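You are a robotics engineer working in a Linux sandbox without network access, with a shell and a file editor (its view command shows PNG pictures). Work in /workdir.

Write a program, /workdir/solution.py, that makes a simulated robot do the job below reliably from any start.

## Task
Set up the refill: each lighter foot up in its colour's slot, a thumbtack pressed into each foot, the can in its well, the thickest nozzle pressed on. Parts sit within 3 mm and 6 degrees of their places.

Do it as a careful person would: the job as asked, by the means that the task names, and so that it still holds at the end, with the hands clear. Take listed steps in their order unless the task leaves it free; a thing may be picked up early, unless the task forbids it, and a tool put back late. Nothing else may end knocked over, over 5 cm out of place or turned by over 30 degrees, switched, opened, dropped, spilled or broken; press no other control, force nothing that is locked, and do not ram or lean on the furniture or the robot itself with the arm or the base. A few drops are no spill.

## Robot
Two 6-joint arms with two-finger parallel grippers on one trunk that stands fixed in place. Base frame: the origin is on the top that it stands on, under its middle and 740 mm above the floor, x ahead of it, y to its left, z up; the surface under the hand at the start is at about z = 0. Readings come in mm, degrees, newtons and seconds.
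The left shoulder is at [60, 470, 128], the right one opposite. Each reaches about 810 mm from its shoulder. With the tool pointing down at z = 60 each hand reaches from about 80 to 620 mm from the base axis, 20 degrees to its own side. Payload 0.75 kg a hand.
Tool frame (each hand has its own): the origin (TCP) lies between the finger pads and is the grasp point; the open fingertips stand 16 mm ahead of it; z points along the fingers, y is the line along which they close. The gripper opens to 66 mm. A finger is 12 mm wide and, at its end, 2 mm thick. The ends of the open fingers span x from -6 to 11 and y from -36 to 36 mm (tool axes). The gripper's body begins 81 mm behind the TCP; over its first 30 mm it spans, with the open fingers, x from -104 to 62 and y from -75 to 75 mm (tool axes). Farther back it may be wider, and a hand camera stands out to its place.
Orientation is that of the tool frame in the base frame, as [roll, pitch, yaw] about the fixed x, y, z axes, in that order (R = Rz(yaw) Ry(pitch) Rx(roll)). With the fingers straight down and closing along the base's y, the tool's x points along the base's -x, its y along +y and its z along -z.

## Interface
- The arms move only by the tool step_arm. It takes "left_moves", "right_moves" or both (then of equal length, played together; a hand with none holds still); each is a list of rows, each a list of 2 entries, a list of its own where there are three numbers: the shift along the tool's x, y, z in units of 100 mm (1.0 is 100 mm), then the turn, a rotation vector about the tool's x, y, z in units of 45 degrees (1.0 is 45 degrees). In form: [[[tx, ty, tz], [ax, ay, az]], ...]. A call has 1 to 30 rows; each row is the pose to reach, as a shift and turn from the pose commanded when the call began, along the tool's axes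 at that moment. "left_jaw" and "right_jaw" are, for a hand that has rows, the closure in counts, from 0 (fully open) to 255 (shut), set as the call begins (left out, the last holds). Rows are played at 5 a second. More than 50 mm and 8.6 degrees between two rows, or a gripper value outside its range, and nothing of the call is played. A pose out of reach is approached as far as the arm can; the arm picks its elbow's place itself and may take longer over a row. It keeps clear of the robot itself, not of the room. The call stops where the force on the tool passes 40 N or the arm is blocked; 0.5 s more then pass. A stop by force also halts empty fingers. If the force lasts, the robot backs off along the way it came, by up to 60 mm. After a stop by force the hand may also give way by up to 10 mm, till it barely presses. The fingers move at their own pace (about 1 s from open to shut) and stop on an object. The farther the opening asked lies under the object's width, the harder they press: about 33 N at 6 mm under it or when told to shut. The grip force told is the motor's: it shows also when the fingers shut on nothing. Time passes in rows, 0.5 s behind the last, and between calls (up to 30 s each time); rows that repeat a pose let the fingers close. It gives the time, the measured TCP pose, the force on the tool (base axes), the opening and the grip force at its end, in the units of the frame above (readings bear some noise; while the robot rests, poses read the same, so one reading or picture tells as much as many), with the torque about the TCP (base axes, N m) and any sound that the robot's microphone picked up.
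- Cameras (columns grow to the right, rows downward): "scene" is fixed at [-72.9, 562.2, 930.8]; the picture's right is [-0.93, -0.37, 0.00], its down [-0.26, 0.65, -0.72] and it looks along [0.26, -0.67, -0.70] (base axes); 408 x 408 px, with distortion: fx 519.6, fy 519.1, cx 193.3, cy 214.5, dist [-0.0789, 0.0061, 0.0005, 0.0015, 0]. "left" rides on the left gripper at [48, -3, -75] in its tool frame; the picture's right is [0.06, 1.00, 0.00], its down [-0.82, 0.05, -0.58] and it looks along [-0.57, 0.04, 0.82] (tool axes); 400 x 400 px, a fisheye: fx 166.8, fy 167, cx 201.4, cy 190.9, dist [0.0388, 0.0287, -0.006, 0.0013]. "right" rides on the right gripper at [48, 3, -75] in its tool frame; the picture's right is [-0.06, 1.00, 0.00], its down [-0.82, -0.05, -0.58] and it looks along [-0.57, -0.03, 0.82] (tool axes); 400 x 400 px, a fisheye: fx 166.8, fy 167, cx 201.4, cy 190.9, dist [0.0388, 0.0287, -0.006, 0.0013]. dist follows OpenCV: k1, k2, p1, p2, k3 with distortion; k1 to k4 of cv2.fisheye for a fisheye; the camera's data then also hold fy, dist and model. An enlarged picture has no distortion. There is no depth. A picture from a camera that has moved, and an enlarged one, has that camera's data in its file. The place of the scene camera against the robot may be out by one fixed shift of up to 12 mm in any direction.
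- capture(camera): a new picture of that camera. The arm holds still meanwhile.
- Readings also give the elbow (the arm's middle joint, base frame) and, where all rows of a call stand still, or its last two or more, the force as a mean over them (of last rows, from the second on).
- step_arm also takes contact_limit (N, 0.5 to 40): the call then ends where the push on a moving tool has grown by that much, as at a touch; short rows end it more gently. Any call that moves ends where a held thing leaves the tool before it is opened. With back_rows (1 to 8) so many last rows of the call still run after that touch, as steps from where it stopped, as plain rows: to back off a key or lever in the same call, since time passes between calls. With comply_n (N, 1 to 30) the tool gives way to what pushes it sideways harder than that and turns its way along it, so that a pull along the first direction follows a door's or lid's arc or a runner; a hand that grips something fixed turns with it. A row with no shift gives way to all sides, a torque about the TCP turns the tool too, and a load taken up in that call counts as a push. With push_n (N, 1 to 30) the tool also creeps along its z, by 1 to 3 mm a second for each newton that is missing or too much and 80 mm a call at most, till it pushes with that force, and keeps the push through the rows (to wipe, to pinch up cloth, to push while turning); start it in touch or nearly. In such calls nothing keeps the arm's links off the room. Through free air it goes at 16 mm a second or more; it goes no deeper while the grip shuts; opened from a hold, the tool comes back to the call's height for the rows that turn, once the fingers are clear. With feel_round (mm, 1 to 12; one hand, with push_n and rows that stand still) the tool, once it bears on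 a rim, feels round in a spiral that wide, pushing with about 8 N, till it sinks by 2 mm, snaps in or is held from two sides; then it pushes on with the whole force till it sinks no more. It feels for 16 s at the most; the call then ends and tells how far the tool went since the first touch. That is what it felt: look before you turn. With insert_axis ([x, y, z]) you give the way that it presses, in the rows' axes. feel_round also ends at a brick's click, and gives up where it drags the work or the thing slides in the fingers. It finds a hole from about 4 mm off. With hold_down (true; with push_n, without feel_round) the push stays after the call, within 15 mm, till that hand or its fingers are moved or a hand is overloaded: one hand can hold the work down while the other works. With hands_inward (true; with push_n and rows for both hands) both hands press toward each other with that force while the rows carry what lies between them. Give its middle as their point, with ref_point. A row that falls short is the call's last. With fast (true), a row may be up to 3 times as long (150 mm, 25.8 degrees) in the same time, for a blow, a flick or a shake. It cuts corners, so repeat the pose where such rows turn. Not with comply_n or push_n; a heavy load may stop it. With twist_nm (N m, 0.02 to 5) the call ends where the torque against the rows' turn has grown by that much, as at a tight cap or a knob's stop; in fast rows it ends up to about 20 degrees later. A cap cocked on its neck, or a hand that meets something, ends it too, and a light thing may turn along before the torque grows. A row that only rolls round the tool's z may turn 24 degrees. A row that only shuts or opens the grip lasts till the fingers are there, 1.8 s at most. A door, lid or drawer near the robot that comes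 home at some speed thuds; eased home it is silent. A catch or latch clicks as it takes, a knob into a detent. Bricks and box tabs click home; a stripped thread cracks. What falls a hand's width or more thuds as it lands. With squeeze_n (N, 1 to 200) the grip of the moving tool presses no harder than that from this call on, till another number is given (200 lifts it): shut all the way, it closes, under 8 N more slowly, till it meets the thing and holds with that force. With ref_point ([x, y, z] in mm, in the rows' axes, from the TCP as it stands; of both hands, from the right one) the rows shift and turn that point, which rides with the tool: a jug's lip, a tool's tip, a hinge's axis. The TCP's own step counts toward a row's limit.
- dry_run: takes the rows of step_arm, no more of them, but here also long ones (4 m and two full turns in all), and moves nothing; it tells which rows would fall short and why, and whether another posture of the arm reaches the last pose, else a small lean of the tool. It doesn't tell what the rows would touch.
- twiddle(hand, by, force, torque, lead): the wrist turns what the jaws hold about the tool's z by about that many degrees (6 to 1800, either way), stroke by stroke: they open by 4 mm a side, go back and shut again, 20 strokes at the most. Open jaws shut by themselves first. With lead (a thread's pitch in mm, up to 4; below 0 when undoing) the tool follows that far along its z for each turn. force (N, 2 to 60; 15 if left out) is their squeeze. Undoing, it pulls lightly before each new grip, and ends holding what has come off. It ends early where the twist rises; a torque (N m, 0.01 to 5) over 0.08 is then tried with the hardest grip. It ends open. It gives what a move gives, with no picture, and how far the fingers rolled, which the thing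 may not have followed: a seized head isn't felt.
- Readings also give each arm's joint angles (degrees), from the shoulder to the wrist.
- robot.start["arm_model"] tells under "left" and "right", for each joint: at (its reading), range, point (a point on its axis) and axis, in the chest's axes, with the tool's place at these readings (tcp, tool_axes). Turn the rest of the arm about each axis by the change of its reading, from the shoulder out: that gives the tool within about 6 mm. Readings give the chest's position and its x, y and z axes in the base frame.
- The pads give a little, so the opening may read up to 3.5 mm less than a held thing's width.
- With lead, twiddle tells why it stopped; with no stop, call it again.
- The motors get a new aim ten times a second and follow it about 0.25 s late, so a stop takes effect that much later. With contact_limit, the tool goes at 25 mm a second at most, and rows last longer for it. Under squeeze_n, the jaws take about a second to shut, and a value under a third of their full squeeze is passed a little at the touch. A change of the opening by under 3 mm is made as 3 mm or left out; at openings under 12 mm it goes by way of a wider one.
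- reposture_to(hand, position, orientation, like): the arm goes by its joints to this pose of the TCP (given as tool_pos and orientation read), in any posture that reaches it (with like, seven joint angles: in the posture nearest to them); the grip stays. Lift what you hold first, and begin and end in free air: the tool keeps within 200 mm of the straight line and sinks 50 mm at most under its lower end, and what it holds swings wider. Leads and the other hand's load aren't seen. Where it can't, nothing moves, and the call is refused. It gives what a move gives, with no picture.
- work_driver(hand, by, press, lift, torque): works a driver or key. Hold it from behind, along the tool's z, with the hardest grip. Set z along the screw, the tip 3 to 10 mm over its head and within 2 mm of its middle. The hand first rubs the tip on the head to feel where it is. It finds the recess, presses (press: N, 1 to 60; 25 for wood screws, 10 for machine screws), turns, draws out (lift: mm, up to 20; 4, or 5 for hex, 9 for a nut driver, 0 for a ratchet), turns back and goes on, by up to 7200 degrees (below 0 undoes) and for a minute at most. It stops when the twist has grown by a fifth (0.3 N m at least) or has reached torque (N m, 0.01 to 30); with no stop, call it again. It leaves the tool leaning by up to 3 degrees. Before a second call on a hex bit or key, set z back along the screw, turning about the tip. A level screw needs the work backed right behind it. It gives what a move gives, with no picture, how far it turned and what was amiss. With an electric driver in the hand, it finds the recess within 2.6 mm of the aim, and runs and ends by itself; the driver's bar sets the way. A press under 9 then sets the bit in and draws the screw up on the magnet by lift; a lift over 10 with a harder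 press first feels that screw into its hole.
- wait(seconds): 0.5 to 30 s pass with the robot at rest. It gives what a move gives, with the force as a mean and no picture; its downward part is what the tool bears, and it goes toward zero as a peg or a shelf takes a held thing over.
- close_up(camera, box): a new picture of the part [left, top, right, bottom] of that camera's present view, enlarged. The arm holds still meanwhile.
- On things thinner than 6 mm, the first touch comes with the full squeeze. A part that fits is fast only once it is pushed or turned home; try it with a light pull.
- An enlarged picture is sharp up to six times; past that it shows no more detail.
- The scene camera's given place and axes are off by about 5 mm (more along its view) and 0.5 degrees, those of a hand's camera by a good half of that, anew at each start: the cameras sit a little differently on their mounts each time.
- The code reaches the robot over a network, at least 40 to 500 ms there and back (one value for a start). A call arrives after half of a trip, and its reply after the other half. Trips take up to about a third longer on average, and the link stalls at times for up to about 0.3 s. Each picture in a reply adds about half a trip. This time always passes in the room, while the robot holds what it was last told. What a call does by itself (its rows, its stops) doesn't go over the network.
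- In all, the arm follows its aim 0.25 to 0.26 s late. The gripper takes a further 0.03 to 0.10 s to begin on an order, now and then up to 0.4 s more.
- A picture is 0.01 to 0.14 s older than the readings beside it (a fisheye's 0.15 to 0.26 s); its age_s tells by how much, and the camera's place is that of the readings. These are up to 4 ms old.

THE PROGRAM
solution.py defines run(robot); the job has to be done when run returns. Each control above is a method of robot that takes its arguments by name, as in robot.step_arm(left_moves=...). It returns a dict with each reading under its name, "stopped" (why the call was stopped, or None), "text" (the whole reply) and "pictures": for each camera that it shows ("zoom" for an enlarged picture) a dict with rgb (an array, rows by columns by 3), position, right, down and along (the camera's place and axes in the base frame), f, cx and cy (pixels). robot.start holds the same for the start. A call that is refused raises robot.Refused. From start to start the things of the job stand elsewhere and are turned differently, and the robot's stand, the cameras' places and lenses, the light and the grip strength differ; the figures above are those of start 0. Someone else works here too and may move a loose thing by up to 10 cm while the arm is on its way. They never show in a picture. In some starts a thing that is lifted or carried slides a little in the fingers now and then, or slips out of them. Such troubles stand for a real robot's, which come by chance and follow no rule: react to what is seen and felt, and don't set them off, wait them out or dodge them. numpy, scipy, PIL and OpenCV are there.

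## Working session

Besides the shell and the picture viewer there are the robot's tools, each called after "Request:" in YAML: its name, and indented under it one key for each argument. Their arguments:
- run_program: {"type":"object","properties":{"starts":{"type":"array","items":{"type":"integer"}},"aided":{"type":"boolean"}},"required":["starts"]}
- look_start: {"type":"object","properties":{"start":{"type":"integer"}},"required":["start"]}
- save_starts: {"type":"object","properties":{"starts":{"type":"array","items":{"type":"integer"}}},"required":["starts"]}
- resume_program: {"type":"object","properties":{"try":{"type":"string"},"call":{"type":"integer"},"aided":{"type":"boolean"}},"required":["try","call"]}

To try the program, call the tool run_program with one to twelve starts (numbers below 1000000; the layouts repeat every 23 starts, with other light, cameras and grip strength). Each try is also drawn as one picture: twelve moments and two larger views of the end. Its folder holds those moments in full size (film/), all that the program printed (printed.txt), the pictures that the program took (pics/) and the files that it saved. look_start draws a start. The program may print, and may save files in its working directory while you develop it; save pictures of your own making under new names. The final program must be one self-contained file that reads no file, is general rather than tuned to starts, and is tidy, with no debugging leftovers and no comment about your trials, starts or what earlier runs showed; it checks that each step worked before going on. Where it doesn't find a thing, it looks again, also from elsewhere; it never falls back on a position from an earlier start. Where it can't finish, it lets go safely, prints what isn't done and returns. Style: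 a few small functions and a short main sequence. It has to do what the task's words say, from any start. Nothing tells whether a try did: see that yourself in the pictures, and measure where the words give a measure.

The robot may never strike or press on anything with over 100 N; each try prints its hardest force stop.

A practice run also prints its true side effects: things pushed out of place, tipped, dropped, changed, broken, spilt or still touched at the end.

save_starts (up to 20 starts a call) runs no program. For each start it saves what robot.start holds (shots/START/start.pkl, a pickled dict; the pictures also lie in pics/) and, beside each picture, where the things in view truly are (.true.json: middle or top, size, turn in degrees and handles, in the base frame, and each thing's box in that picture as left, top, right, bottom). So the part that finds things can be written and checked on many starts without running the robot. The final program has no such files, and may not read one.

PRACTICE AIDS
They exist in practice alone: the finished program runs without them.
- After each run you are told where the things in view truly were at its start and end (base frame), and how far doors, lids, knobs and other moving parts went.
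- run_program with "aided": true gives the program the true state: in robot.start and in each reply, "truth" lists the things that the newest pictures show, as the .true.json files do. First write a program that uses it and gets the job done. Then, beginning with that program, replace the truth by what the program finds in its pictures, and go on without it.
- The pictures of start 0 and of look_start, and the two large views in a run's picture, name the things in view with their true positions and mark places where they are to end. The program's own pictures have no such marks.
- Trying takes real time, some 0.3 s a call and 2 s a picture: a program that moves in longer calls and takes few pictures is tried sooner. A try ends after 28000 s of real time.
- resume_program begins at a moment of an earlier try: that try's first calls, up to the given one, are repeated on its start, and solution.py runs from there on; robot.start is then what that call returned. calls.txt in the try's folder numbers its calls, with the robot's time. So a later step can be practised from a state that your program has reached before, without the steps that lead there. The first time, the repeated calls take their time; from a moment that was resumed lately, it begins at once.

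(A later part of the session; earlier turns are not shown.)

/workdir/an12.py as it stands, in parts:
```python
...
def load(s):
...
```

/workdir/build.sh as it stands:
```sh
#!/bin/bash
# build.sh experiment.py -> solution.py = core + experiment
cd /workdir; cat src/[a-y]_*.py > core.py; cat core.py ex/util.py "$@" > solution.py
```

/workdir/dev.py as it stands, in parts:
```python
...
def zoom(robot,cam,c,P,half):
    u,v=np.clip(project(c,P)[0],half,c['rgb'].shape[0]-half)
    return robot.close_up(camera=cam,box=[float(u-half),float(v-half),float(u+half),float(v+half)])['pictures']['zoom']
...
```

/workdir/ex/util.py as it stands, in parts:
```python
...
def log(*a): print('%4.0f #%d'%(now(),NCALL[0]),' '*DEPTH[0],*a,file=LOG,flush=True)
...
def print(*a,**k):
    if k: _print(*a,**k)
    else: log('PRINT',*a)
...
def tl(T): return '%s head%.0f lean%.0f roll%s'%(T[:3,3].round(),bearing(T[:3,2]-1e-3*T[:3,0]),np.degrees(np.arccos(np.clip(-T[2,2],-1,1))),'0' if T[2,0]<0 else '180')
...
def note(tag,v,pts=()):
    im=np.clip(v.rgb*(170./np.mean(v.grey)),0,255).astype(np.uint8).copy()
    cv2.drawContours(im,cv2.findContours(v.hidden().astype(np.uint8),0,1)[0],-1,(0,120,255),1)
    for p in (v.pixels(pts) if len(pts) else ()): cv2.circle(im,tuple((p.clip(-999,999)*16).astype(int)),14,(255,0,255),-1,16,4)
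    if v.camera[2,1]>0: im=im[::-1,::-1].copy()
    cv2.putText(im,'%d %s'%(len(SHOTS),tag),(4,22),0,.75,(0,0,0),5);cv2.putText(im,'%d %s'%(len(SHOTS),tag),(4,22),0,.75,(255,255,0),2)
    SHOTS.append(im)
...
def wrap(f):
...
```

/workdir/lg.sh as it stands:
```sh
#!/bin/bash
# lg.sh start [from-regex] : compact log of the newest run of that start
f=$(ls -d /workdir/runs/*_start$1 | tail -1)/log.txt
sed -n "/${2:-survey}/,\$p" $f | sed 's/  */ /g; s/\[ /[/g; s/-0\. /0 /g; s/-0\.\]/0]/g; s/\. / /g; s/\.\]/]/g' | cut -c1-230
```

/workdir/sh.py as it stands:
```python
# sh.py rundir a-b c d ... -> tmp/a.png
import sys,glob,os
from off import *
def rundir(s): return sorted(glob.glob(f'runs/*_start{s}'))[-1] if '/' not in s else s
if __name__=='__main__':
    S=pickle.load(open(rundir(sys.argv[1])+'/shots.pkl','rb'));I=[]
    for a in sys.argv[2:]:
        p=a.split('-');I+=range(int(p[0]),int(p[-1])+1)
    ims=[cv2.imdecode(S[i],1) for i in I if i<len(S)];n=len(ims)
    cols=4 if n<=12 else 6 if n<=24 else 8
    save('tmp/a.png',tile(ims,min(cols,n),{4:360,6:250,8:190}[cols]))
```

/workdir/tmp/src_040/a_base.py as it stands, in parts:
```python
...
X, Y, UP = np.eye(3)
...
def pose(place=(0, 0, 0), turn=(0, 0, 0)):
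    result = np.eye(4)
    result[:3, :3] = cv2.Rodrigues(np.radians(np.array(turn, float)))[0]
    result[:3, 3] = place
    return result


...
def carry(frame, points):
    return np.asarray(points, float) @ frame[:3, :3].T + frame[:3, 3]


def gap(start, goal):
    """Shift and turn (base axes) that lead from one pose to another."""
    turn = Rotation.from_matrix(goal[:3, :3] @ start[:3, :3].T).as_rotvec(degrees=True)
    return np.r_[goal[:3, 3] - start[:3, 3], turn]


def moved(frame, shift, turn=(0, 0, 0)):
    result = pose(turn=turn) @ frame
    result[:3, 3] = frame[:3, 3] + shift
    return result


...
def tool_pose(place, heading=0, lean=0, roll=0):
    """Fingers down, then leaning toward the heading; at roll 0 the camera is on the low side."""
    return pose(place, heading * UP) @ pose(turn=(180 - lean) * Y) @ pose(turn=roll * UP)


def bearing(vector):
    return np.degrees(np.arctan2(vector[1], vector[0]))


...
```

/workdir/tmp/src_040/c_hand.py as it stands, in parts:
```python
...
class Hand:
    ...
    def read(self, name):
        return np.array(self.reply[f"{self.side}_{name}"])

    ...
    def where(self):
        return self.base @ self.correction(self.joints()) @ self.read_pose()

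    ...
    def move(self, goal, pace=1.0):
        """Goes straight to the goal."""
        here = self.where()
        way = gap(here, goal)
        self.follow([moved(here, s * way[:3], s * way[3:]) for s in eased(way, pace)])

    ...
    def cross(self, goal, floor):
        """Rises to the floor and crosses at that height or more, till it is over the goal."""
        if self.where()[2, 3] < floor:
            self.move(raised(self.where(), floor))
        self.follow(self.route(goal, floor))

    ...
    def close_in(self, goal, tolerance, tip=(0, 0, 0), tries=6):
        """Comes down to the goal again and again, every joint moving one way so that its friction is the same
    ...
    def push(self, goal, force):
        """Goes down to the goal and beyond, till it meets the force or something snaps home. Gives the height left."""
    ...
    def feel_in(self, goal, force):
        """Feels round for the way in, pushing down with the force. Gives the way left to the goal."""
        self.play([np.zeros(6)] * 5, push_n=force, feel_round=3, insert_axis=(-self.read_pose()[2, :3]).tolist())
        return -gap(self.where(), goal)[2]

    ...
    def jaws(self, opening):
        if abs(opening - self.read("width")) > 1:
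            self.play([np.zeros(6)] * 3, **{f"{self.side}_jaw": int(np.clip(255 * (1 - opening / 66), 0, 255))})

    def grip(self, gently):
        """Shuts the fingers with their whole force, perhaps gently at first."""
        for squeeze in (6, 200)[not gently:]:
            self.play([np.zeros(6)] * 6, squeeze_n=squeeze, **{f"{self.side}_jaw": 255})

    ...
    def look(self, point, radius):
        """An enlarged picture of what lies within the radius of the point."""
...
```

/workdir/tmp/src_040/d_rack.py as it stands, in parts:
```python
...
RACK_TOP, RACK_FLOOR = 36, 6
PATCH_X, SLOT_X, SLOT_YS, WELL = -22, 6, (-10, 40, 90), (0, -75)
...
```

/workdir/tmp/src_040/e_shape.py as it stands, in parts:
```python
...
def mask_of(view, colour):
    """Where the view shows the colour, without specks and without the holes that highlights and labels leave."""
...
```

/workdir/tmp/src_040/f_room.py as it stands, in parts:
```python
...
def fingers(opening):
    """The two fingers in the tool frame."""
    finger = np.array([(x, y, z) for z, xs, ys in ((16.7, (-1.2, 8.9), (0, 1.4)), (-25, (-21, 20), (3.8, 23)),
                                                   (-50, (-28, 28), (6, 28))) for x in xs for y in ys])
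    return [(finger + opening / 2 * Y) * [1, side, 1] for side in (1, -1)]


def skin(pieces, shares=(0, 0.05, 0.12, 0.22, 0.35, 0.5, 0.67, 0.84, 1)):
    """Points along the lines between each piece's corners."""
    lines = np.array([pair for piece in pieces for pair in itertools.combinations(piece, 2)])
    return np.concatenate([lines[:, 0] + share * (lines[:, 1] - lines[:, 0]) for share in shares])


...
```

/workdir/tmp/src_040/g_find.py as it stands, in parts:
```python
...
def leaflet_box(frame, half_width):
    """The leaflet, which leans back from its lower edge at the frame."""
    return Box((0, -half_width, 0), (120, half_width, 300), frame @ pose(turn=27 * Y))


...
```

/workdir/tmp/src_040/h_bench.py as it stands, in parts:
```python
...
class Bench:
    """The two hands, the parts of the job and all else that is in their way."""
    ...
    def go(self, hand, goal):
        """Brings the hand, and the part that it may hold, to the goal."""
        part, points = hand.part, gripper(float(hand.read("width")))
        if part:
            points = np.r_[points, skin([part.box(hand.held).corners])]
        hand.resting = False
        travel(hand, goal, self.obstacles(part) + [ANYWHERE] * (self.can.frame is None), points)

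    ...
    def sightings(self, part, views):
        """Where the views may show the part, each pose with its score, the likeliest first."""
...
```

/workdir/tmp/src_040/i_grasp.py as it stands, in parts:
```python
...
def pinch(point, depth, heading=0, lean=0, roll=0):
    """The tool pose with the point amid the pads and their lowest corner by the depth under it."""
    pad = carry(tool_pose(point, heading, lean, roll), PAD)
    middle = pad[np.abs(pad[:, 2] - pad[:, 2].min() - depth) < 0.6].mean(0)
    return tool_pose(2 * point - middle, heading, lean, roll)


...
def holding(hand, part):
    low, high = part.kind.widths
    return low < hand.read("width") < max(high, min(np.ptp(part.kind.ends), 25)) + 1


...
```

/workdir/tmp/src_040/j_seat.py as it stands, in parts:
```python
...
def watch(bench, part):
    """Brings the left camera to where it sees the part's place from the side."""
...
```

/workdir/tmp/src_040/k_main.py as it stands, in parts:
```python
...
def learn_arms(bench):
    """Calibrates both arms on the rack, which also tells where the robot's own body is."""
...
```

View /workdir/tmp/a.png

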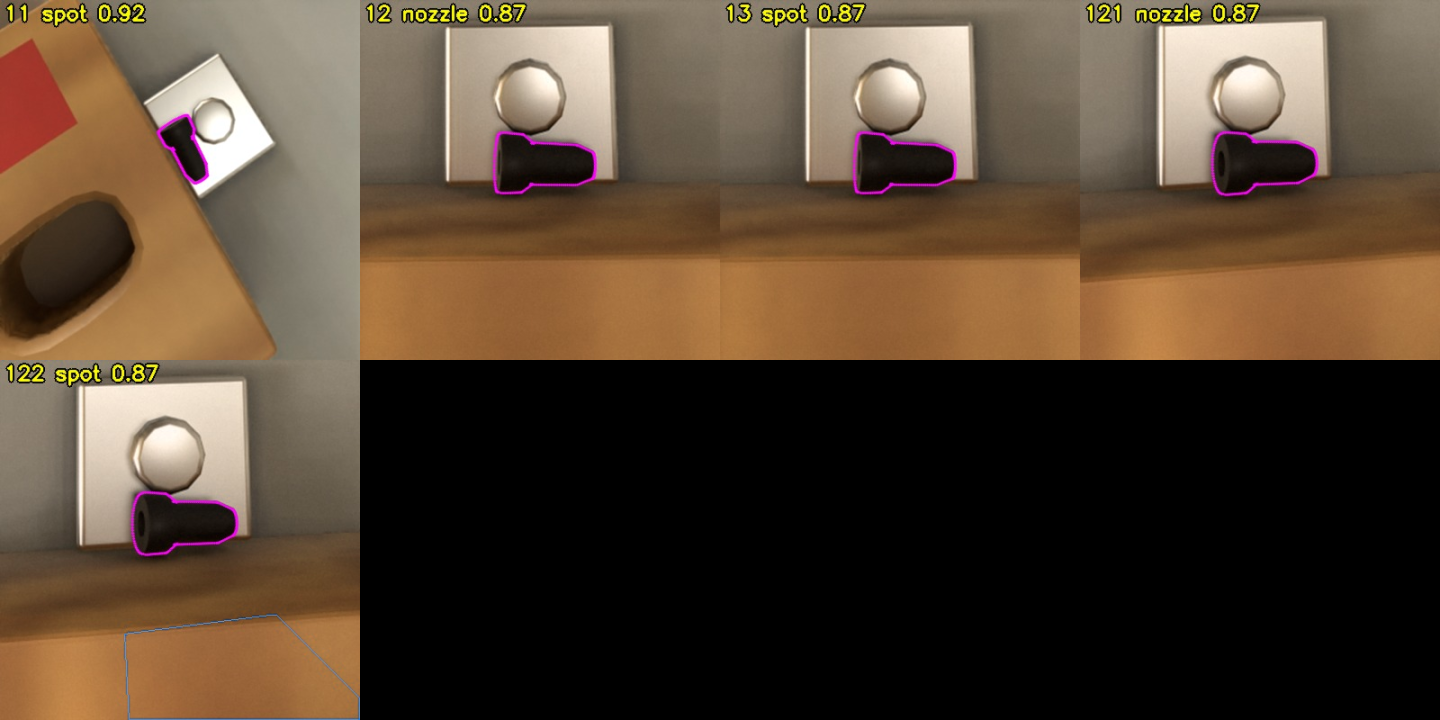

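```bash
cd /workdir; grep -H -o -E "^ *[0-9]+ #[0-9]+ +\*\* [a-z]+ stopped in row [0-9]+ .*limit at [0-9]+ N" runs/0[34]*/log.txt | sed -E 's/runs\///; s/\/log.txt: */ /; s/ +\*\* / /; s/stopped in row ([0-9]+).*limit at/row \1/' | awk '{print $(NF-1), $0}' | sort -rn | head -20; python - <<'E'
import json,glob
for f in sorted(glob.glob('runs/023_start6/pics/*zoom.json')):
    d=json.load(open(f)); print(f[-13:], [round(x) for x in d['position']], [round(x,2) for x in d['along']], round(d.get('f',0)))
E
```

```text
82 035_start5 4144 #2194 right row 1 82 N
64 040_start42 1257 #681 right row 4 64 N
62 040_start32 619 #276 left row 3 62 N
57 040_start32 508 #242 left row 3 57 N
54 040_start32 981 #507 right row 1 54 N
53 040_start42 1067 #563 right row 4 53 N
52 038_start32 649 #311 left row 3 52 N
49 040_start42 1015 #528 right row 4 49 N
49 030_start1 371 #283 right row 1 49 N
48 040_start42 1182 #635 right row 4 48 N
48 040_start42 1130 #600 right row 4 48 N
48 038_start32 2678 #1422 left row 11 48 N
46 036_start4 2160 #1173 right row 2 46 N
44 040_start32 2492 #1338 left row 10 44 N
41 036_start4 2189 #1193 right row 1 41 N
40 038_start32 1115 #560 right row 1 40 N
40 036_start5 1419 #784 right row 1 40 N
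40 035_start5 3782 #1994 right row 1 40 N
40 035_start2 2404 #1301 right row 1 40 N
003_zoom.json [293, -169, 318] [0.42, -0.04, -0.91] 352
007_zoom.json [298, -112, 317] [0.21, -0.53, -0.82] 352
011_zoom.json [334, -109, 310] [-0.17, -0.55, -0.82] 339
014_zoom.json [250, -177, 316] [0.19, -0.36, -0.91] 360
018_zoom.json [168, -320, 240] [0.8, 0.35, -0.48] 365
022_zoom.json [256, -290, 257] [0.43, 0.69, -0.58] 313
026_zoom.json [359, -320, 258] [-0.34, 0.78, -0.53] 328
030_zoom.json [318, -246, 298] [-0.36, 0.41, -0.84] 334
034_zoom.json [288, -211, 304] [0.38, 0.42, -0.83] 330
038_zoom.json [176, -104, 266] [0.81, -0.2, -0.55] 331
042_zoom.json [283, -35, 264] [0.05, -0.8, -0.6] 318
046_zoom.json [209, -160, 259] [0.74, -0.07, -0.67] 298
050_zoom.json [98, -160, 227] [0.95, -0.07, -0.32] 358
054_zoom.json [293, 55, 240] [0.19, -0.91, -0.36] 390
058_zoom.json [342, 70, 234] [-0.33, -0.86, -0.38] 389
062_zoom.json [188, 7, 261] [0.65, -0.67, -0.37] 369
066_zoom.json [137, 48, 232] [0.51, -0.81, -0.29] 432
070_zoom.json [243, 40, 255] [0.62, -0.56, -0.56] 384
074_zoom.json [324, 123, 208] [0.08, -0.98, -0.16] 437
079_zoom.json [250, 47, 284] [0.43, -0.3, -0.85] 422
084_zoom.json [427, 132, 219] [-0.26, -0.96, -0.11] 470
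090_zoom.json [414, -417, 315] [0.37, -0.02, -0.93] 311
095_zoom.json [262, -412, 317] [0.37, -0.02, -0.93] 314
099_zoom.json [110, -410, 317] [0.36, -0.02, -0.93] 314
104_zoom.json [115, -252, 316] [0.35, -0.04, -0.93] 312
108_zoom.json [266, -254, 314] [0.35, -0.04, -0.94] 310
113_zoom.json [415, -256, 316] [0.36, -0.03, -0.93] 313
118_zoom.json [417, -97, 315] [0.13, -0.35, -0.93] 311
122_zoom.json [264, -97, 315] [0.12, -0.35, -0.93] 314
127_zoom.json [113, -97, 314] [0.12, -0.37, -0.92] 312
134_zoom.json [421, 70, 310] [0.09, 0.35, -0.93] 312
138_zoom.json [265, 70, 319] [0.08, 0.34, -0.94] 332
142_zoom.json [114, 70, 317] [0.07, 0.37, -0.93] 332
```

```bash
cd /workdir; python - <<'E'
import json,cv2,numpy as np
out=[]
for n in ('003','011','014','030','034','108'):
    f=f'runs/023_start6/pics/{n}_zoom'
    d=json.load(open(f+'.json'));im=cv2.imread(f+'.png')
    p=np.array([355,-240,20])-d['position']
    u=d['cx']+d['f']*(p@d['right'])/(p@d['along']);v=d['cy']+d['f']*(p@d['down'])/(p@d['along'])
    c=cv2.getRectSubPix(im,(120,120),(u,v));out.append(cv2.resize(c,(420,420),interpolation=cv2.INTER_CUBIC))
cv2.imwrite('tmp/b.png',np.vstack([np.hstack(out[:3]),np.hstack(out[3:])]))
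E
```

```text
(no output)
```

View /workdir/tmp/b.png

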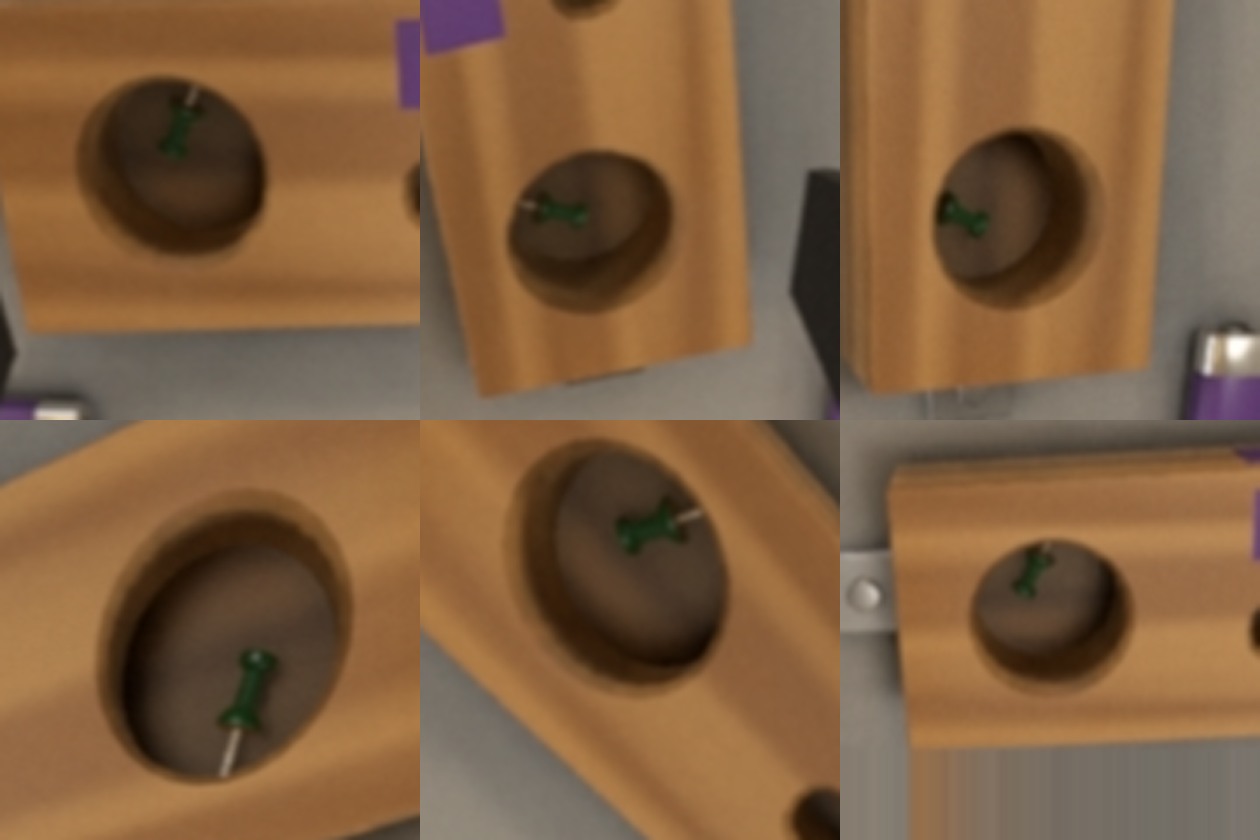

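```bash
cd /workdir; cat > ex/well.py <<'E'
def _run(robot):
    bench = Bench(robot)
    learn_arms(bench)
    hand = bench.right
    bench.can.frame = pose((-266,131,127))
    bench.leaflet = leaflet_box(pose(140*X),260)
    top = np.array([*WELL, RACK_FLOOR+4.])
    v = bench.look(top, 150, 35); note('well', v); 
    R = bench.sightings(bench.tacks[0], [v])
    ang=np.radians(np.arange(0,360,10))
    note('rim', v, np.r_[np.c_[21*np.cos(ang),21*np.sin(ang)-75,0*ang+36], np.c_[21*np.cos(ang),21*np.sin(ang)-75,0*ang+6]])
    watch(bench, bench.can)
    for opening, heading in ((12,15),(9,15),(15,15)):
        tool = pinch(top, 4.0, heading, 0)
        tool = moved(tool, -2.0*tool[:3,0])
        hand.jaws(30); hand.jaws(opening)
        bench.go(hand, moved(tool, 45*UP))
        hand.close_in(moved(tool, 18*UP), 0.5)
        log('opening', opening, hand.read('width'))
        hand.push(tool, 6)
        hand.feel_in(tool, 8)
        log('tips', carry(hand.where(), [4,0,16.7]))
        note('side', bench.left.look(top+45*UP, 45), carry(hand.where(), skin(fingers(hand.read('width')))))
        note('own', hand.look(top+10*UP, 35))
        hand.move(moved(tool, 45*UP), 0.5)
    v = bench.look(top, 150, 35); R = bench.sightings(bench.tacks[0], [v])
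run = wrap(_run)
E
./build.sh ex/well.py
```

```text
(no output)
```

Request:
run_program:
  starts: [6]

```text
start 6: the program ran to its end; ended at 3 s after 3 calls; force stops 0; side effects: none; picture: runs/041_start6/film.png
truly, at the start (base frame, mm): empty lighter middle [215.0, -393.0, 7.0], turned 9.0 degrees; empty lighter middle [431.0, -322.0, 7.0], turned -2.0 degrees; empty lighter middle [346.0, -437.0, 7.0], turned 24.0 degrees; small gas can middle [89.0, -34.0, 70.0], turned -150.0 degrees; thumbtack middle [413.0, 14.0, 4.0], turned -20.0 degrees; thumbtack middle [456.0, -115.0, 4.0], turned 86.0 degrees; thick adapter nozzle middle [243.0, 29.0, 6.0], turned -12.0 degrees; burner tube middle [335.0, 295.0, 104.0], turned -90.0 degrees; wind shield middle [335.0, 295.0, 109.0], turned -90.0 degrees; scrap tray middle [265.0, 455.0, 9.0], turned -90.0 degrees; bench burner middle [335.0, 295.0, 38.0], turned -90.0 degrees; burner leaflet middle [614.0, 325.0, 133.0], turned -90.0 degrees; middling adapter nozzle middle [245.0, -190.0, 20.0], turned -90.0 degrees; refill leaflet middle [594.0, -241.0, 133.0], turned -90.0 degrees; new jet middle [255.0, 165.0, 21.0], turned -90.0 degrees
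truly, at the end (base frame, mm): empty lighter middle [215.0, -393.0, 7.0], turned 9.0 degrees; empty lighter middle [431.0, -322.0, 7.0], turned -2.0 degrees; empty lighter middle [346.0, -437.0, 7.0], turned 24.0 degrees; small gas can middle [89.0, -34.0, 70.0], turned -150.0 degrees; thumbtack middle [413.0, 14.0, 4.0], turned -20.0 degrees; thumbtack middle [456.0, -115.0, 4.0], turned 86.0 degrees; thick adapter nozzle middle [243.0, 29.0, 6.0], turned -12.0 degrees; burner tube middle [335.0, 295.0, 104.0], turned -90.0 degrees; wind shield middle [335.0, 295.0, 109.0], turned -90.0 degrees; scrap tray middle [265.0, 455.0, 9.0], turned -90.0 degrees; bench burner middle [335.0, 295.0, 38.0], turned -90.0 degrees; burner leaflet middle [614.0, 325.0, 133.0], turned -90.0 degrees; refill leaflet middle [594.0, -241.0, 133.0], turned -90.0 degrees; sooty jet middle [295.0, 165.0, 21.0], turned -90.0 degrees; new jet middle [255.0, 165.0, 21.0], turned -90.0 degrees
_run
    v = bench.look(top, 150, 35); note('well', v);
                                  ~~~~^^^^^^^^^^^
  File "solution.py", line 1575, in note
    im=np.clip(v.rgb*(170./np.mean(v.grey)),0,255).astype(np.uint8).copy()
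               ^^^^^
AttributeError: 'NoneType' object has no attribute 'rgb'
```

```bash
cd /workdir; sed -i 's/bench.look(top, 150, 35)/bench.look(top+30*UP, 130, 35)/g' ex/well.py; ./build.sh ex/well.py
```

```text
(no output)
```

Request:
run_program:
  starts: [6]

```text
start 6: the program ran to its end; ended at 218 s after 79 calls; force stops 0; side effects: none; picture: runs/042_start6/film.png
truly, at the start (base frame, mm): empty lighter middle [215.0, -393.0, 7.0], turned 9.0 degrees; empty lighter middle [431.0, -322.0, 7.0], turned -2.0 degrees; empty lighter middle [346.0, -437.0, 7.0], turned 24.0 degrees; small gas can middle [89.0, -34.0, 70.0], turned -150.0 degrees; thumbtack middle [413.0, 14.0, 4.0], turned -20.0 degrees; thumbtack middle [456.0, -115.0, 4.0], turned 86.0 degrees; thick adapter nozzle middle [243.0, 29.0, 6.0], turned -12.0 degrees; burner tube middle [335.0, 295.0, 104.0], turned -90.0 degrees; wind shield middle [335.0, 295.0, 109.0], turned -90.0 degrees; scrap tray middle [265.0, 455.0, 9.0], turned -90.0 degrees; bench burner middle [335.0, 295.0, 38.0], turned -90.0 degrees; burner leaflet middle [614.0, 325.0, 133.0], turned -90.0 degrees; middling adapter nozzle middle [245.0, -190.0, 20.0], turned -90.0 degrees; refill leaflet middle [594.0, -241.0, 133.0], turned -90.0 degrees; new jet middle [255.0, 165.0, 21.0], turned -90.0 degrees
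truly, at the end (base frame, mm): empty lighter middle [215.0, -393.0, 7.0], turned 9.0 degrees; empty lighter middle [431.0, -322.0, 7.0], turned -2.0 degrees; empty lighter middle [346.0, -437.0, 7.0], turned 24.0 degrees; small gas can middle [89.0, -34.0, 70.0], turned -150.0 degrees; thumbtack middle [413.0, 14.0, 4.0], turned -20.0 degrees; thumbtack middle [456.0, -115.0, 4.0], turned 86.0 degrees; thumbtack middle [346.0, -248.0, 10.0], turned -113.0 degrees; thick adapter nozzle middle [243.0, 29.0, 6.0], turned -12.0 degrees; middling adapter nozzle middle [245.0, -190.0, 20.0], turned -90.0 degrees; thin adapter nozzle middle [245.0, -270.0, 20.0], turned -90.0 degrees; refill leaflet middle [594.0, -241.0, 133.0], turned -90.0 degrees; burner tube middle [335.0, 295.0, 104.0], turned -90.0 degrees; wind shield middle [335.0, 295.0, 109.0], turned -90.0 degrees; scrap tray middle [265.0, 455.0, 9.0], turned -90.0 degrees; bench burner middle [335.0, 295.0, 38.0], turned -90.0 degrees; burner leaflet middle [614.0, 325.0, 133.0], turned -90.0 degrees
```

```bash
cd /workdir; ./lg.sh 6 "spot" | head -40; rm -f tmp/a.png; python sh.py 6 0-11
```

```text
 9 #7 spot@1 ['[-10.3 -75 10.4] down152 0.73']
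 63 #25 close_in 7 [-0.2 0 -0.2] [-0.1 0.1 -0.1]
 63 #25 opening 12 12.0
 66 #28 push 13.6:3(0.4,0.4) 9.9:6(0.3,0.2) 9.8:13(0.2,0.4) lat [0.2 0.4] F [0 -2 13.1] w 11.5
 82 #29 feel [-1.6 0.4 7.2 -0.5 0.7 3.7] [-11.4 -7.9 10.2]
 82 #29 tips [-0.3 -74.6 13.3]
 110 #42 close_in 5 [0.2 0.3 0.7] [-0.1 -0.1 0.1]
 110 #42 opening 9 10.1
 114 #46 push 13.7:3(-0.1,-0.1) 10.5:4(-0.1,-0.2) 8.0:5(0.1,0.5) 7.8:10 lat [0.1 0.5] F [0.3 -0.3 10.3] w 9.6
 132 #47 feel [-1.1 -1.1 6.3 0.2 -1.3 0.9] [5.8 -1 8.6]
 132 #47 tips [0.7 -75.8 12.2]
 174 #62 close_in 7 [0.1 0.3 -0.9] [-0.1 0 0 ]
 174 #62 opening 15 15.8
 177 #65 push 14.2:4(-0.2,-0.4) 11.8:6(0.0,0.0) 11.4:17(0.1,0.4) lat [0.1 0.4] F [-3.2 -2 16.8] w 15.1
 194 #66 feel [-1.5 -0.1 8.8 0.5 -0.2 0.1] [-0.3 -1.2 8.7]
 194 #66 tips [-0.1 -74.6 14.7]
 218 #79 spot@9 ['[-10 -81.5 10.4] down162 0.67']
 218 #79 end real 192 cpu 3
```

View /workdir/tmp/a.png

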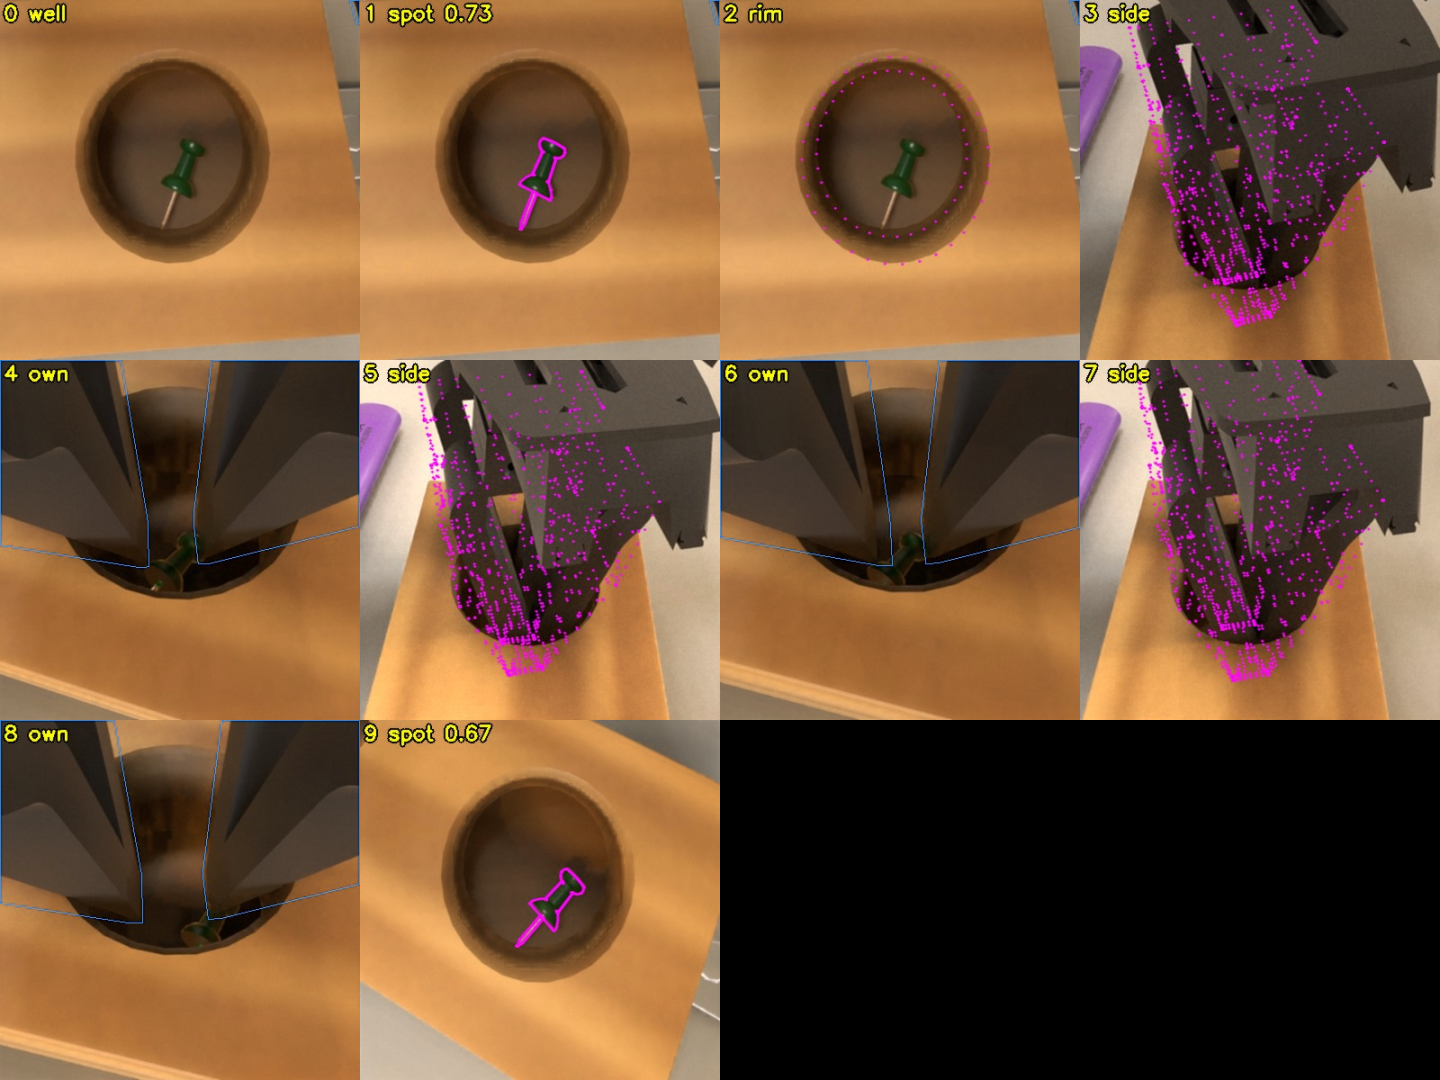

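```bash
cd /workdir; cat > ex/well.py <<'E'
def fish(bench, part):
    hand, mouth = bench.right, np.array([*WELL, RACK_TOP - 3])
    head = carry(part.frame, (part.kind.ends[1] - 2) * UP)
    tool = tool_pose(mouth, (bearing(part.frame[:3, 2]) + 90) % 180 - 90)
    slant = np.cross((head - mouth) * [0.55, 0.55, 0], UP) / 21
    tool = moved(tool, 0, np.degrees(slant)) @ pose((-3.5, 0, 7))
    log('tool', tl(tool), 'tips', carry(tool, [4,0,16.7]), 'head', head)
    hand.jaws(18)
    bench.go(hand, moved(tool, 45 * UP))
    hand.close_in(moved(tool, 14 * UP), 0.5)
    hand.push(tool, 5)
    hand.feel_in(tool, 8)
    log('tips', carry(hand.where(), [4,0,16.7]))
    note('own', hand.look(head, 25))
    for opening in (14.6, 11.2, 7.8):
        hand.jaws(opening)
        hand.push(moved(hand.where(), -4*UP), 8)
        log('w', hand.read('width'), 'tips', carry(hand.where(), [4,0,16.7]), gap(tool,hand.where())[3:])
        note('own', hand.look(head, 25))
    hand.grip(False)
    note('own', hand.look(head, 25))
    hand.move(moved(hand.where(), 45 * UP), 0.4)
    log('w', hand.read('width'))
    note('own', hand.look(carry(hand.where(), [4,0,16.7]), 25))
    return holding(hand, part)
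def _run(robot):
    bench = Bench(robot)
    learn_arms(bench)
    hand = bench.right
    bench.can.frame = pose((-266,131,127))
    bench.leaflet = leaflet_box(pose(140*X),260)
    top = np.array([*WELL, RACK_TOP+4.])
    part = bench.tacks[0]
    for _ in range(3):
        v = bench.look(top, 130, 35)
        R = bench.sightings(part, [v])
        m=mask_of(v,'green'); SHOTS.append(np.dstack([m*255]*3).astype(np.uint8))
        part.frame = R[0][0]
        if fish(bench, part): break
    watch(bench, bench.can)
    note('side', bench.left.look(carry(hand.where(), [4,0,16.7]), 30))
run = wrap(_run)
E
./build.sh ex/well.py
```

```text
(no output)
```

Request:
run_program:
  starts: [6]

```text
start 6: the program ran to its end; ended at 96 s after 45 calls; force stops 0; side effects: rf tack is still touched; picture: runs/043_start6/film.png
truly, at the start (base frame, mm): empty lighter middle [215.0, -393.0, 7.0], turned 9.0 degrees; empty lighter middle [431.0, -322.0, 7.0], turned -2.0 degrees; empty lighter middle [346.0, -437.0, 7.0], turned 24.0 degrees; small gas can middle [89.0, -34.0, 70.0], turned -150.0 degrees; thumbtack middle [413.0, 14.0, 4.0], turned -20.0 degrees; thumbtack middle [456.0, -115.0, 4.0], turned 86.0 degrees; thick adapter nozzle middle [243.0, 29.0, 6.0], turned -12.0 degrees; burner tube middle [335.0, 295.0, 104.0], turned -90.0 degrees; wind shield middle [335.0, 295.0, 109.0], turned -90.0 degrees; scrap tray middle [265.0, 455.0, 9.0], turned -90.0 degrees; bench burner middle [335.0, 295.0, 38.0], turned -90.0 degrees; burner leaflet middle [614.0, 325.0, 133.0], turned -90.0 degrees; middling adapter nozzle middle [245.0, -190.0, 20.0], turned -90.0 degrees; refill leaflet middle [594.0, -241.0, 133.0], turned -90.0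 degrees; new jet middle [255.0, 165.0, 21.0], turned -90.0 degrees
truly, at the end (base frame, mm): empty lighter middle [215.0, -393.0, 7.0], turned 9.0 degrees; empty lighter middle [431.0, -322.0, 7.0], turned -2.0 degrees; empty lighter middle [346.0, -437.0, 7.0], turned 24.0 degrees; small gas can middle [89.0, -34.0, 70.0], turned -150.0 degrees; thumbtack middle [413.0, 14.0, 4.0], turned -20.0 degrees; thumbtack middle [456.0, -115.0, 4.0], turned 86.0 degrees; thumbtack middle [346.0, -244.0, 42.0], turned 60.0 degrees; thin adapter nozzle middle [245.0, -270.0, 20.0], turned -90.0 degrees; refill leaflet middle [594.0, -241.0, 133.0], turned -90.0 degrees; new jet middle [255.0, 165.0, 21.0], turned -90.0 degrees; burner tube middle [335.0, 295.0, 104.0], turned -90.0 degrees; wind shield middle [335.0, 295.0, 109.0], turned -90.0 degrees
```

```bash
cd /workdir; ./lg.sh 6 "spot" | head -60; rm -f tmp/a.png; python sh.py 6 0-23
```

```text
 9 #7 spot@0 ['[-10.1 -74.8 10.4] down152 0.74']
 9 #7 tool [3 -78 26] head-94 lean7 roll0 tips [-0.7 -77.9 9.5] head [-0.4 -80 9.7]
 44 #17 close_in 7 [0 -0.8 -0.9] [-0.1 0.2 -0.1]
 47 #20 push 11.5:3(-0.0,1.0) 9.5:4(0.3,0.9) 8.5:10(0.4,0.8) lat [0.4 0.8] F [2.1 2 10 ] w 17.3
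 64 #21 feel [0.5 1 8 0.4 -0.6 0.3] [-8.4 -4.2 14.6]
 64 #21 tips [0 -76.8 17.5]
 68 #26 push 3.9:9(0.1,0.0) 3.5:12(0.0,-0.0) 3.5:16(0.0,-0.0) lat [0 0] F [-8.9 -6.3 15.7] w 12.7
 68 #26 w 12.7 tips [-0.1 -77.2 14.4] [0.3 -0.2 0.4]
 71 #29 push 4.0:17(0.0,0.0) lat [0 0] F [-5.2 -1 16.8] w 9.1
 71 #29 w 9.1 tips [-0.3 -77.9 11.3] [0 0.1 0.5]
 74 #32 push 4.0:17(0.0,-0.0) lat [0 0] F [-4.6 -1.5 16.6] w 7.2
 74 #32 w 7.2 tips [-0.4 -77.8 10.2] [0.2 0 0.3]
 76 #34 grip 6.0/25N/16
 78 #36 w 6.0
 96 #45 end real 104 cpu 2
```

View /workdir/tmp/a.png

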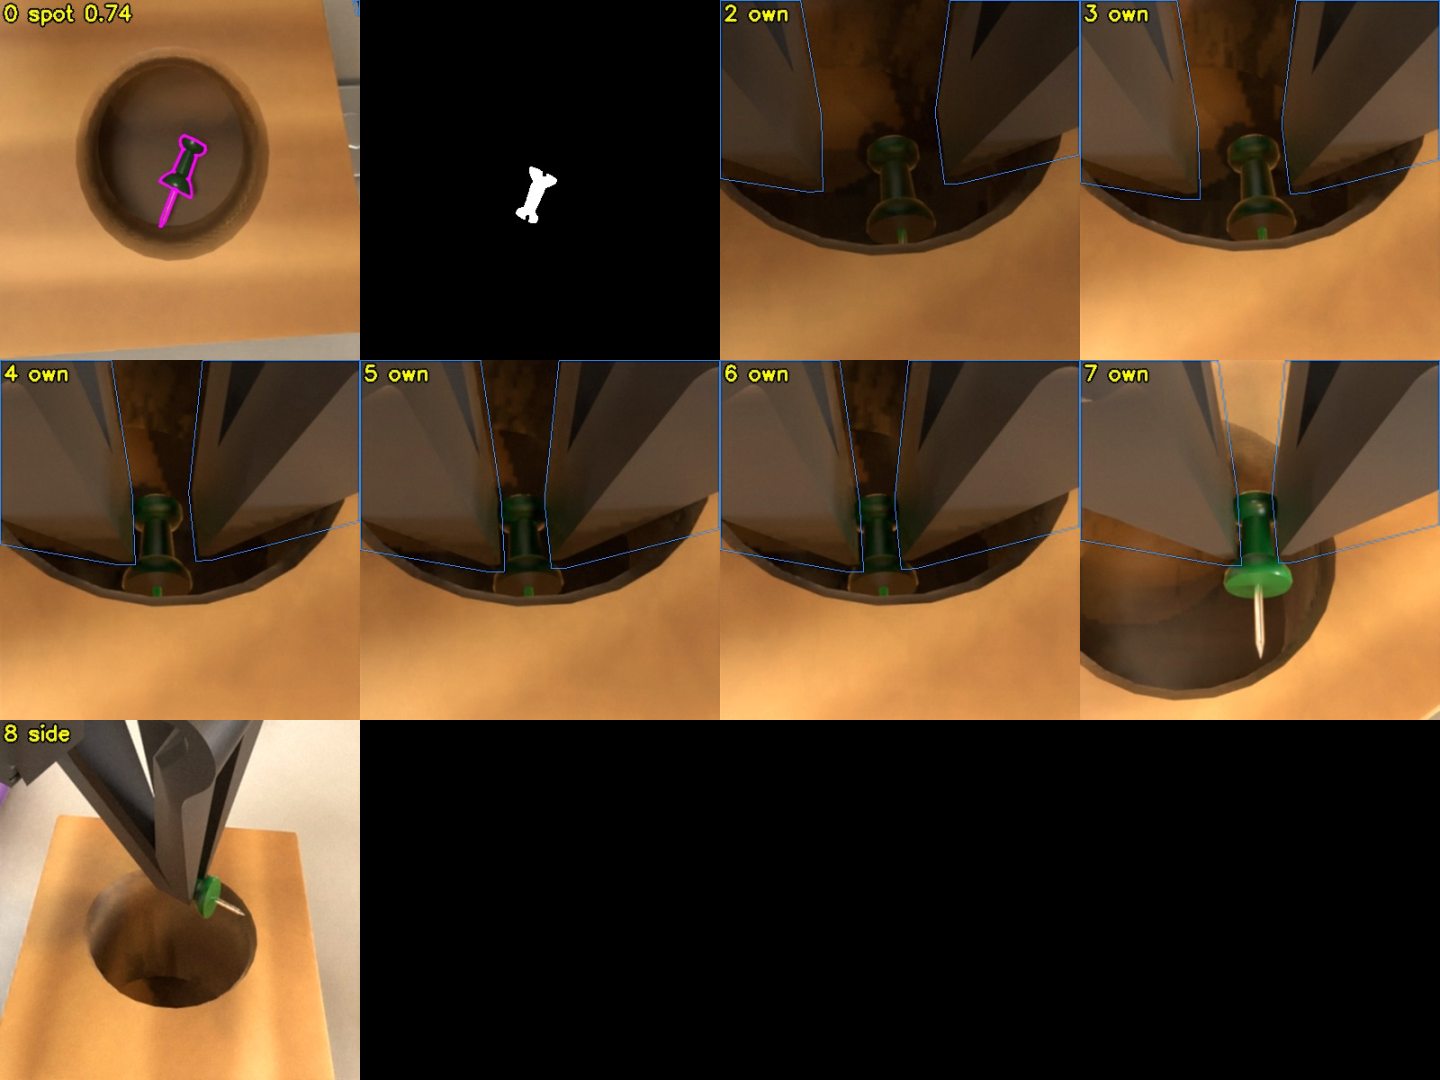

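```bash
cd /workdir; for s in 23 27 28; do echo "=== $s"; ./lg.sh $s | grep -B7 -A6 "PRINT Trouble" | grep -v -E "make_way|!!" | cut -c1-190 | head -64; done
```

```text
=== 23
2214 #1049 refit@93 can [-259.6 -58.5 127.3] tilt[0 0] yaw0 0.94 moved [-0.5 -0.3 0 ] dz0.0
2228 #1054 close_in 2 [1.2 0.1 -0.3] [-0.3 -0.1 -0.5]
2231 #1055 grip 37.8/27N/7
2233 #1056 = None [-256 -58 114] head0 lean0 roll180 w37.8
2233 #1056 insert blue can
2260 #1068 refit@94 can [5.4 -74.4 185.8] tilt[3.6 -0.4] yaw-0 0.46 moved [3.5 -0.4 7.3] dz0.9
2260 #1068 PRINT Trouble: the blue can doesn't sit well in the hand.
2280 #1074 spare_place blue can <right open54>
2280 #1076 = [-40 -280 127.3] tilt[0 0] yaw0 
2288 #1079 ** right stopped in row 4 (right hand): the held thing left the tool; None [-37.4 -281.8 147.7] [-1.4 -0.2 -1.9]
2288 #1079 PRINT Trouble: the right hand has lost its hold.
2295 #1083 install blue can
2305 #1088 spot@96 []
2305 #1088 survey 0 0 0 0
2418 #1145 spot@97 ['[-37.9 -291.6 127.3] tilt[0 0] yaw-0 0.95']
2425 #1149 refit@98 can [-38.5 -291.6 127.3] tilt[0 0] yaw-0 0.92 moved [-0.5 -0.1 0 ] dz0.0
2425 #1149 = None 
--
3337 #1577 refit@165 nozzle [1.3 -72.1 167.6] tilt[-0.4 -1.2] yaw-0 0.89 moved [0.4 0 -0.6] dz-1.4
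3347 #1579 close_in 2 [0 -0.2 -0.1] [0.1 0.1 -0.1]
3347 #1581 refit@167 nozzle [-0.5 -73.8 148.3] tilt[-0.2 0.1] yaw0 0.92 moved [-0.6 0.1 -1.4] dz-1.8
3358 #1583 close_in 2 [0.1 -0.2 0.5] [0.1 0 0.1]
3358 #1585 refit@169 nozzle [0.3 -74.3 148.1] tilt[-0.1 0.1] yaw-0 0.91 moved [0.3 -0.4 -1.1] dz-1.8
3370 #1592 push 6.5:4(0.5,-0.7) 5.2:3(0.5,-0.8) 4.8:6(1.1,0.2) 4.8:7 4.7:7 4.7:8 4.7:11 lat [1.4 0.3] F [0.1 0.3 11 ] w 4.2
3371 #1593 PRINT Trouble: the black nozzle on the blue can doesn't go in.
3390 #1599 spare_place black nozzle <right open23>
3390 #1601 = [-60 -273.6 4.6] down90 
3413 #1611 push 7.2:3(0.0,-0.4) 5.0:3(0.3,-0.6) 3.3:2(-0.5,-0.6) 1.5:4 1.1:7 lat [-0.1 -0.7] F [-0.7 -2.6 7.4] w 3.8
3420 #1615 install black nozzle
3430 #1621 spot@171 ['[-58 -274.1 3.8] down86 0.91']
=== 27
1781 #900 refit@90 thumbta [5.4 41.2 99.4] tilt[0.4 0 ] yaw-0 0.89 moved [0.2 0.2 0.7] dz0.2
1793 #910 push 9.0:3(0.0,1.1) 7.5:3(0.0,1.3) 5.9:2(-0.4,-0.1) 5.1:3 3.1:4 3.1:4 3.1:5 3.0:8 2.9:7 2.7:9 lat [1.7 0.3] F [1.4 1.4 9.3] w 6.0
1801 #915 inspect tack yellow lighter
1812 #924 refit@92 thumbta [5.3 39.8 99.7] tilt[0.2 -0.9] yaw-0 0.21 moved [-0.2 -1.5 8.7] dz-4.1
1822 #932 refit@94 thumbta [5.8 39.1 100.9] tilt[5.6 -1.3] yaw-0 0.20 moved [0.3 -2.1 9.8] dz-3.8
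1832 #940 refit@96 thumbta [5.6 39.1 101 ] tilt[0.4 -3.2] yaw0 0.20 moved [0.1 -2.1 9.9] dz-4.1
1832 #940 PRINT Trouble: the green thumbtack on the yellow lighter isn't in its place.
1836 #942 install tack yellow lighter
1852 #949 spot@98 []
1852 #949 survey 0 0 0 0
1962 #1009 spot@99 ['[-260.1 -20.3 127.3] tilt[0 0] yaw-0 0.97']
1967 #1013 refit@100 can [-260.7 -19.2 127.3] tilt[0 0] yaw-0 0.78 moved [-0.7 1.1 0 ] dz0.0
=== 28
 772 #450 push 12.0:3(3.3,-0.0) 11.9:3(3.1,0.0) 11.8:3(3.0,0.1) 11.7:3 11.8:3 11.7:3 . 10.4:2 10.4:1 10.4:1 10.4:1 10.4:1 10.4:0 lat [1.8 0.7] F [-0.1 0.2 0 ] w 40.1
 788 #456 close_in 6 [-4.7 0.1 -11.3] [0.1 0.9 -1 ]
 829 #496 push 16.1:2(4.6,-0.1) 16.0:2(4.5,0.1) 15.9:1(4.4,0.2) 15.9:2 15.8:1 16.0:2 . 15.2:1 15.2:0 15.2:0 15.1:0 15.1:0 15.1:0 lat [3.2 0.9] F [-0.5 0.4 0.3] w 40.1
 858 #503 close_in 7 [-1.2 -0.3 -4.2] [0.1 0.2 -0.1]
 899 #543 push 9.1:3(1.1,0.4) 9.0:2(1.0,0.5) 8.9:3(0.9,0.6) 8.8:2 8.8:1 8.5:2 . 7.1:3 7.1:3 7.1:2 7.1:3 7.0:2 6.9:2 lat [-0.2 0.8] F [-0.9 0.5 2 ] w 40.1
 901 #544 grip 0.0/24N/2
 903 #545 PRINT Trouble: the yellow lighter isn't in the hand.
 908 #549 install yellow lighter
 917 #555 spot@25 ['[-66.9 -288.2 6.9] down44 0.98']
 917 #556 pick yellow lighter <right open40>
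 924 #561 refit@26 lighter [-65.2 -288.9 6.9] down44 0.99 moved [1.7 -0.7 0 ] dz0.0
 924 #561 spot@27 ['[-65.2 -288.9 6.9] down44 0.99']
--
1128 #670 grip 23.9/31N/2
1130 #671 = None [17 -197 18] head65 lean40 roll180 w23.9
1130 #671 insert red lighter
1155 #683 refit@39 lighter [9.8 90.9 132.3] tilt[-0.2 0.5] yaw-0 0.85 moved [2.2 0.6 -0.4] dz-1.2
1162 #685 close_in 2 [0.7 0.1 0.4] [0.2 0 -0.1]
1162 #687 refit@41 lighter [4.9 90.4 118.7] tilt[0.2 0.2] yaw0 0.87 moved [-0.3 0.3 -0.9] dz-1.3
1162 #687 PRINT Trouble: the red lighter doesn't sit well in the hand.
1173 #691 spare_place red lighter <right open40>
1173 #693 = [-28.6 -268.6 6.9] down45 
1193 #702 push 7.2:3(1.3,-1.8) 4.9:3(1.3,-1.7) 4.5:4(1.5,-0.9) 4.2:13 lat [1.6 -0.9] F [-4.6 -2.1 13 ] w 23.9
1199 #707 install red lighter
1207 #713 spot@43 ['[-29.4 -268.7 6.9] down44 0.98']
```

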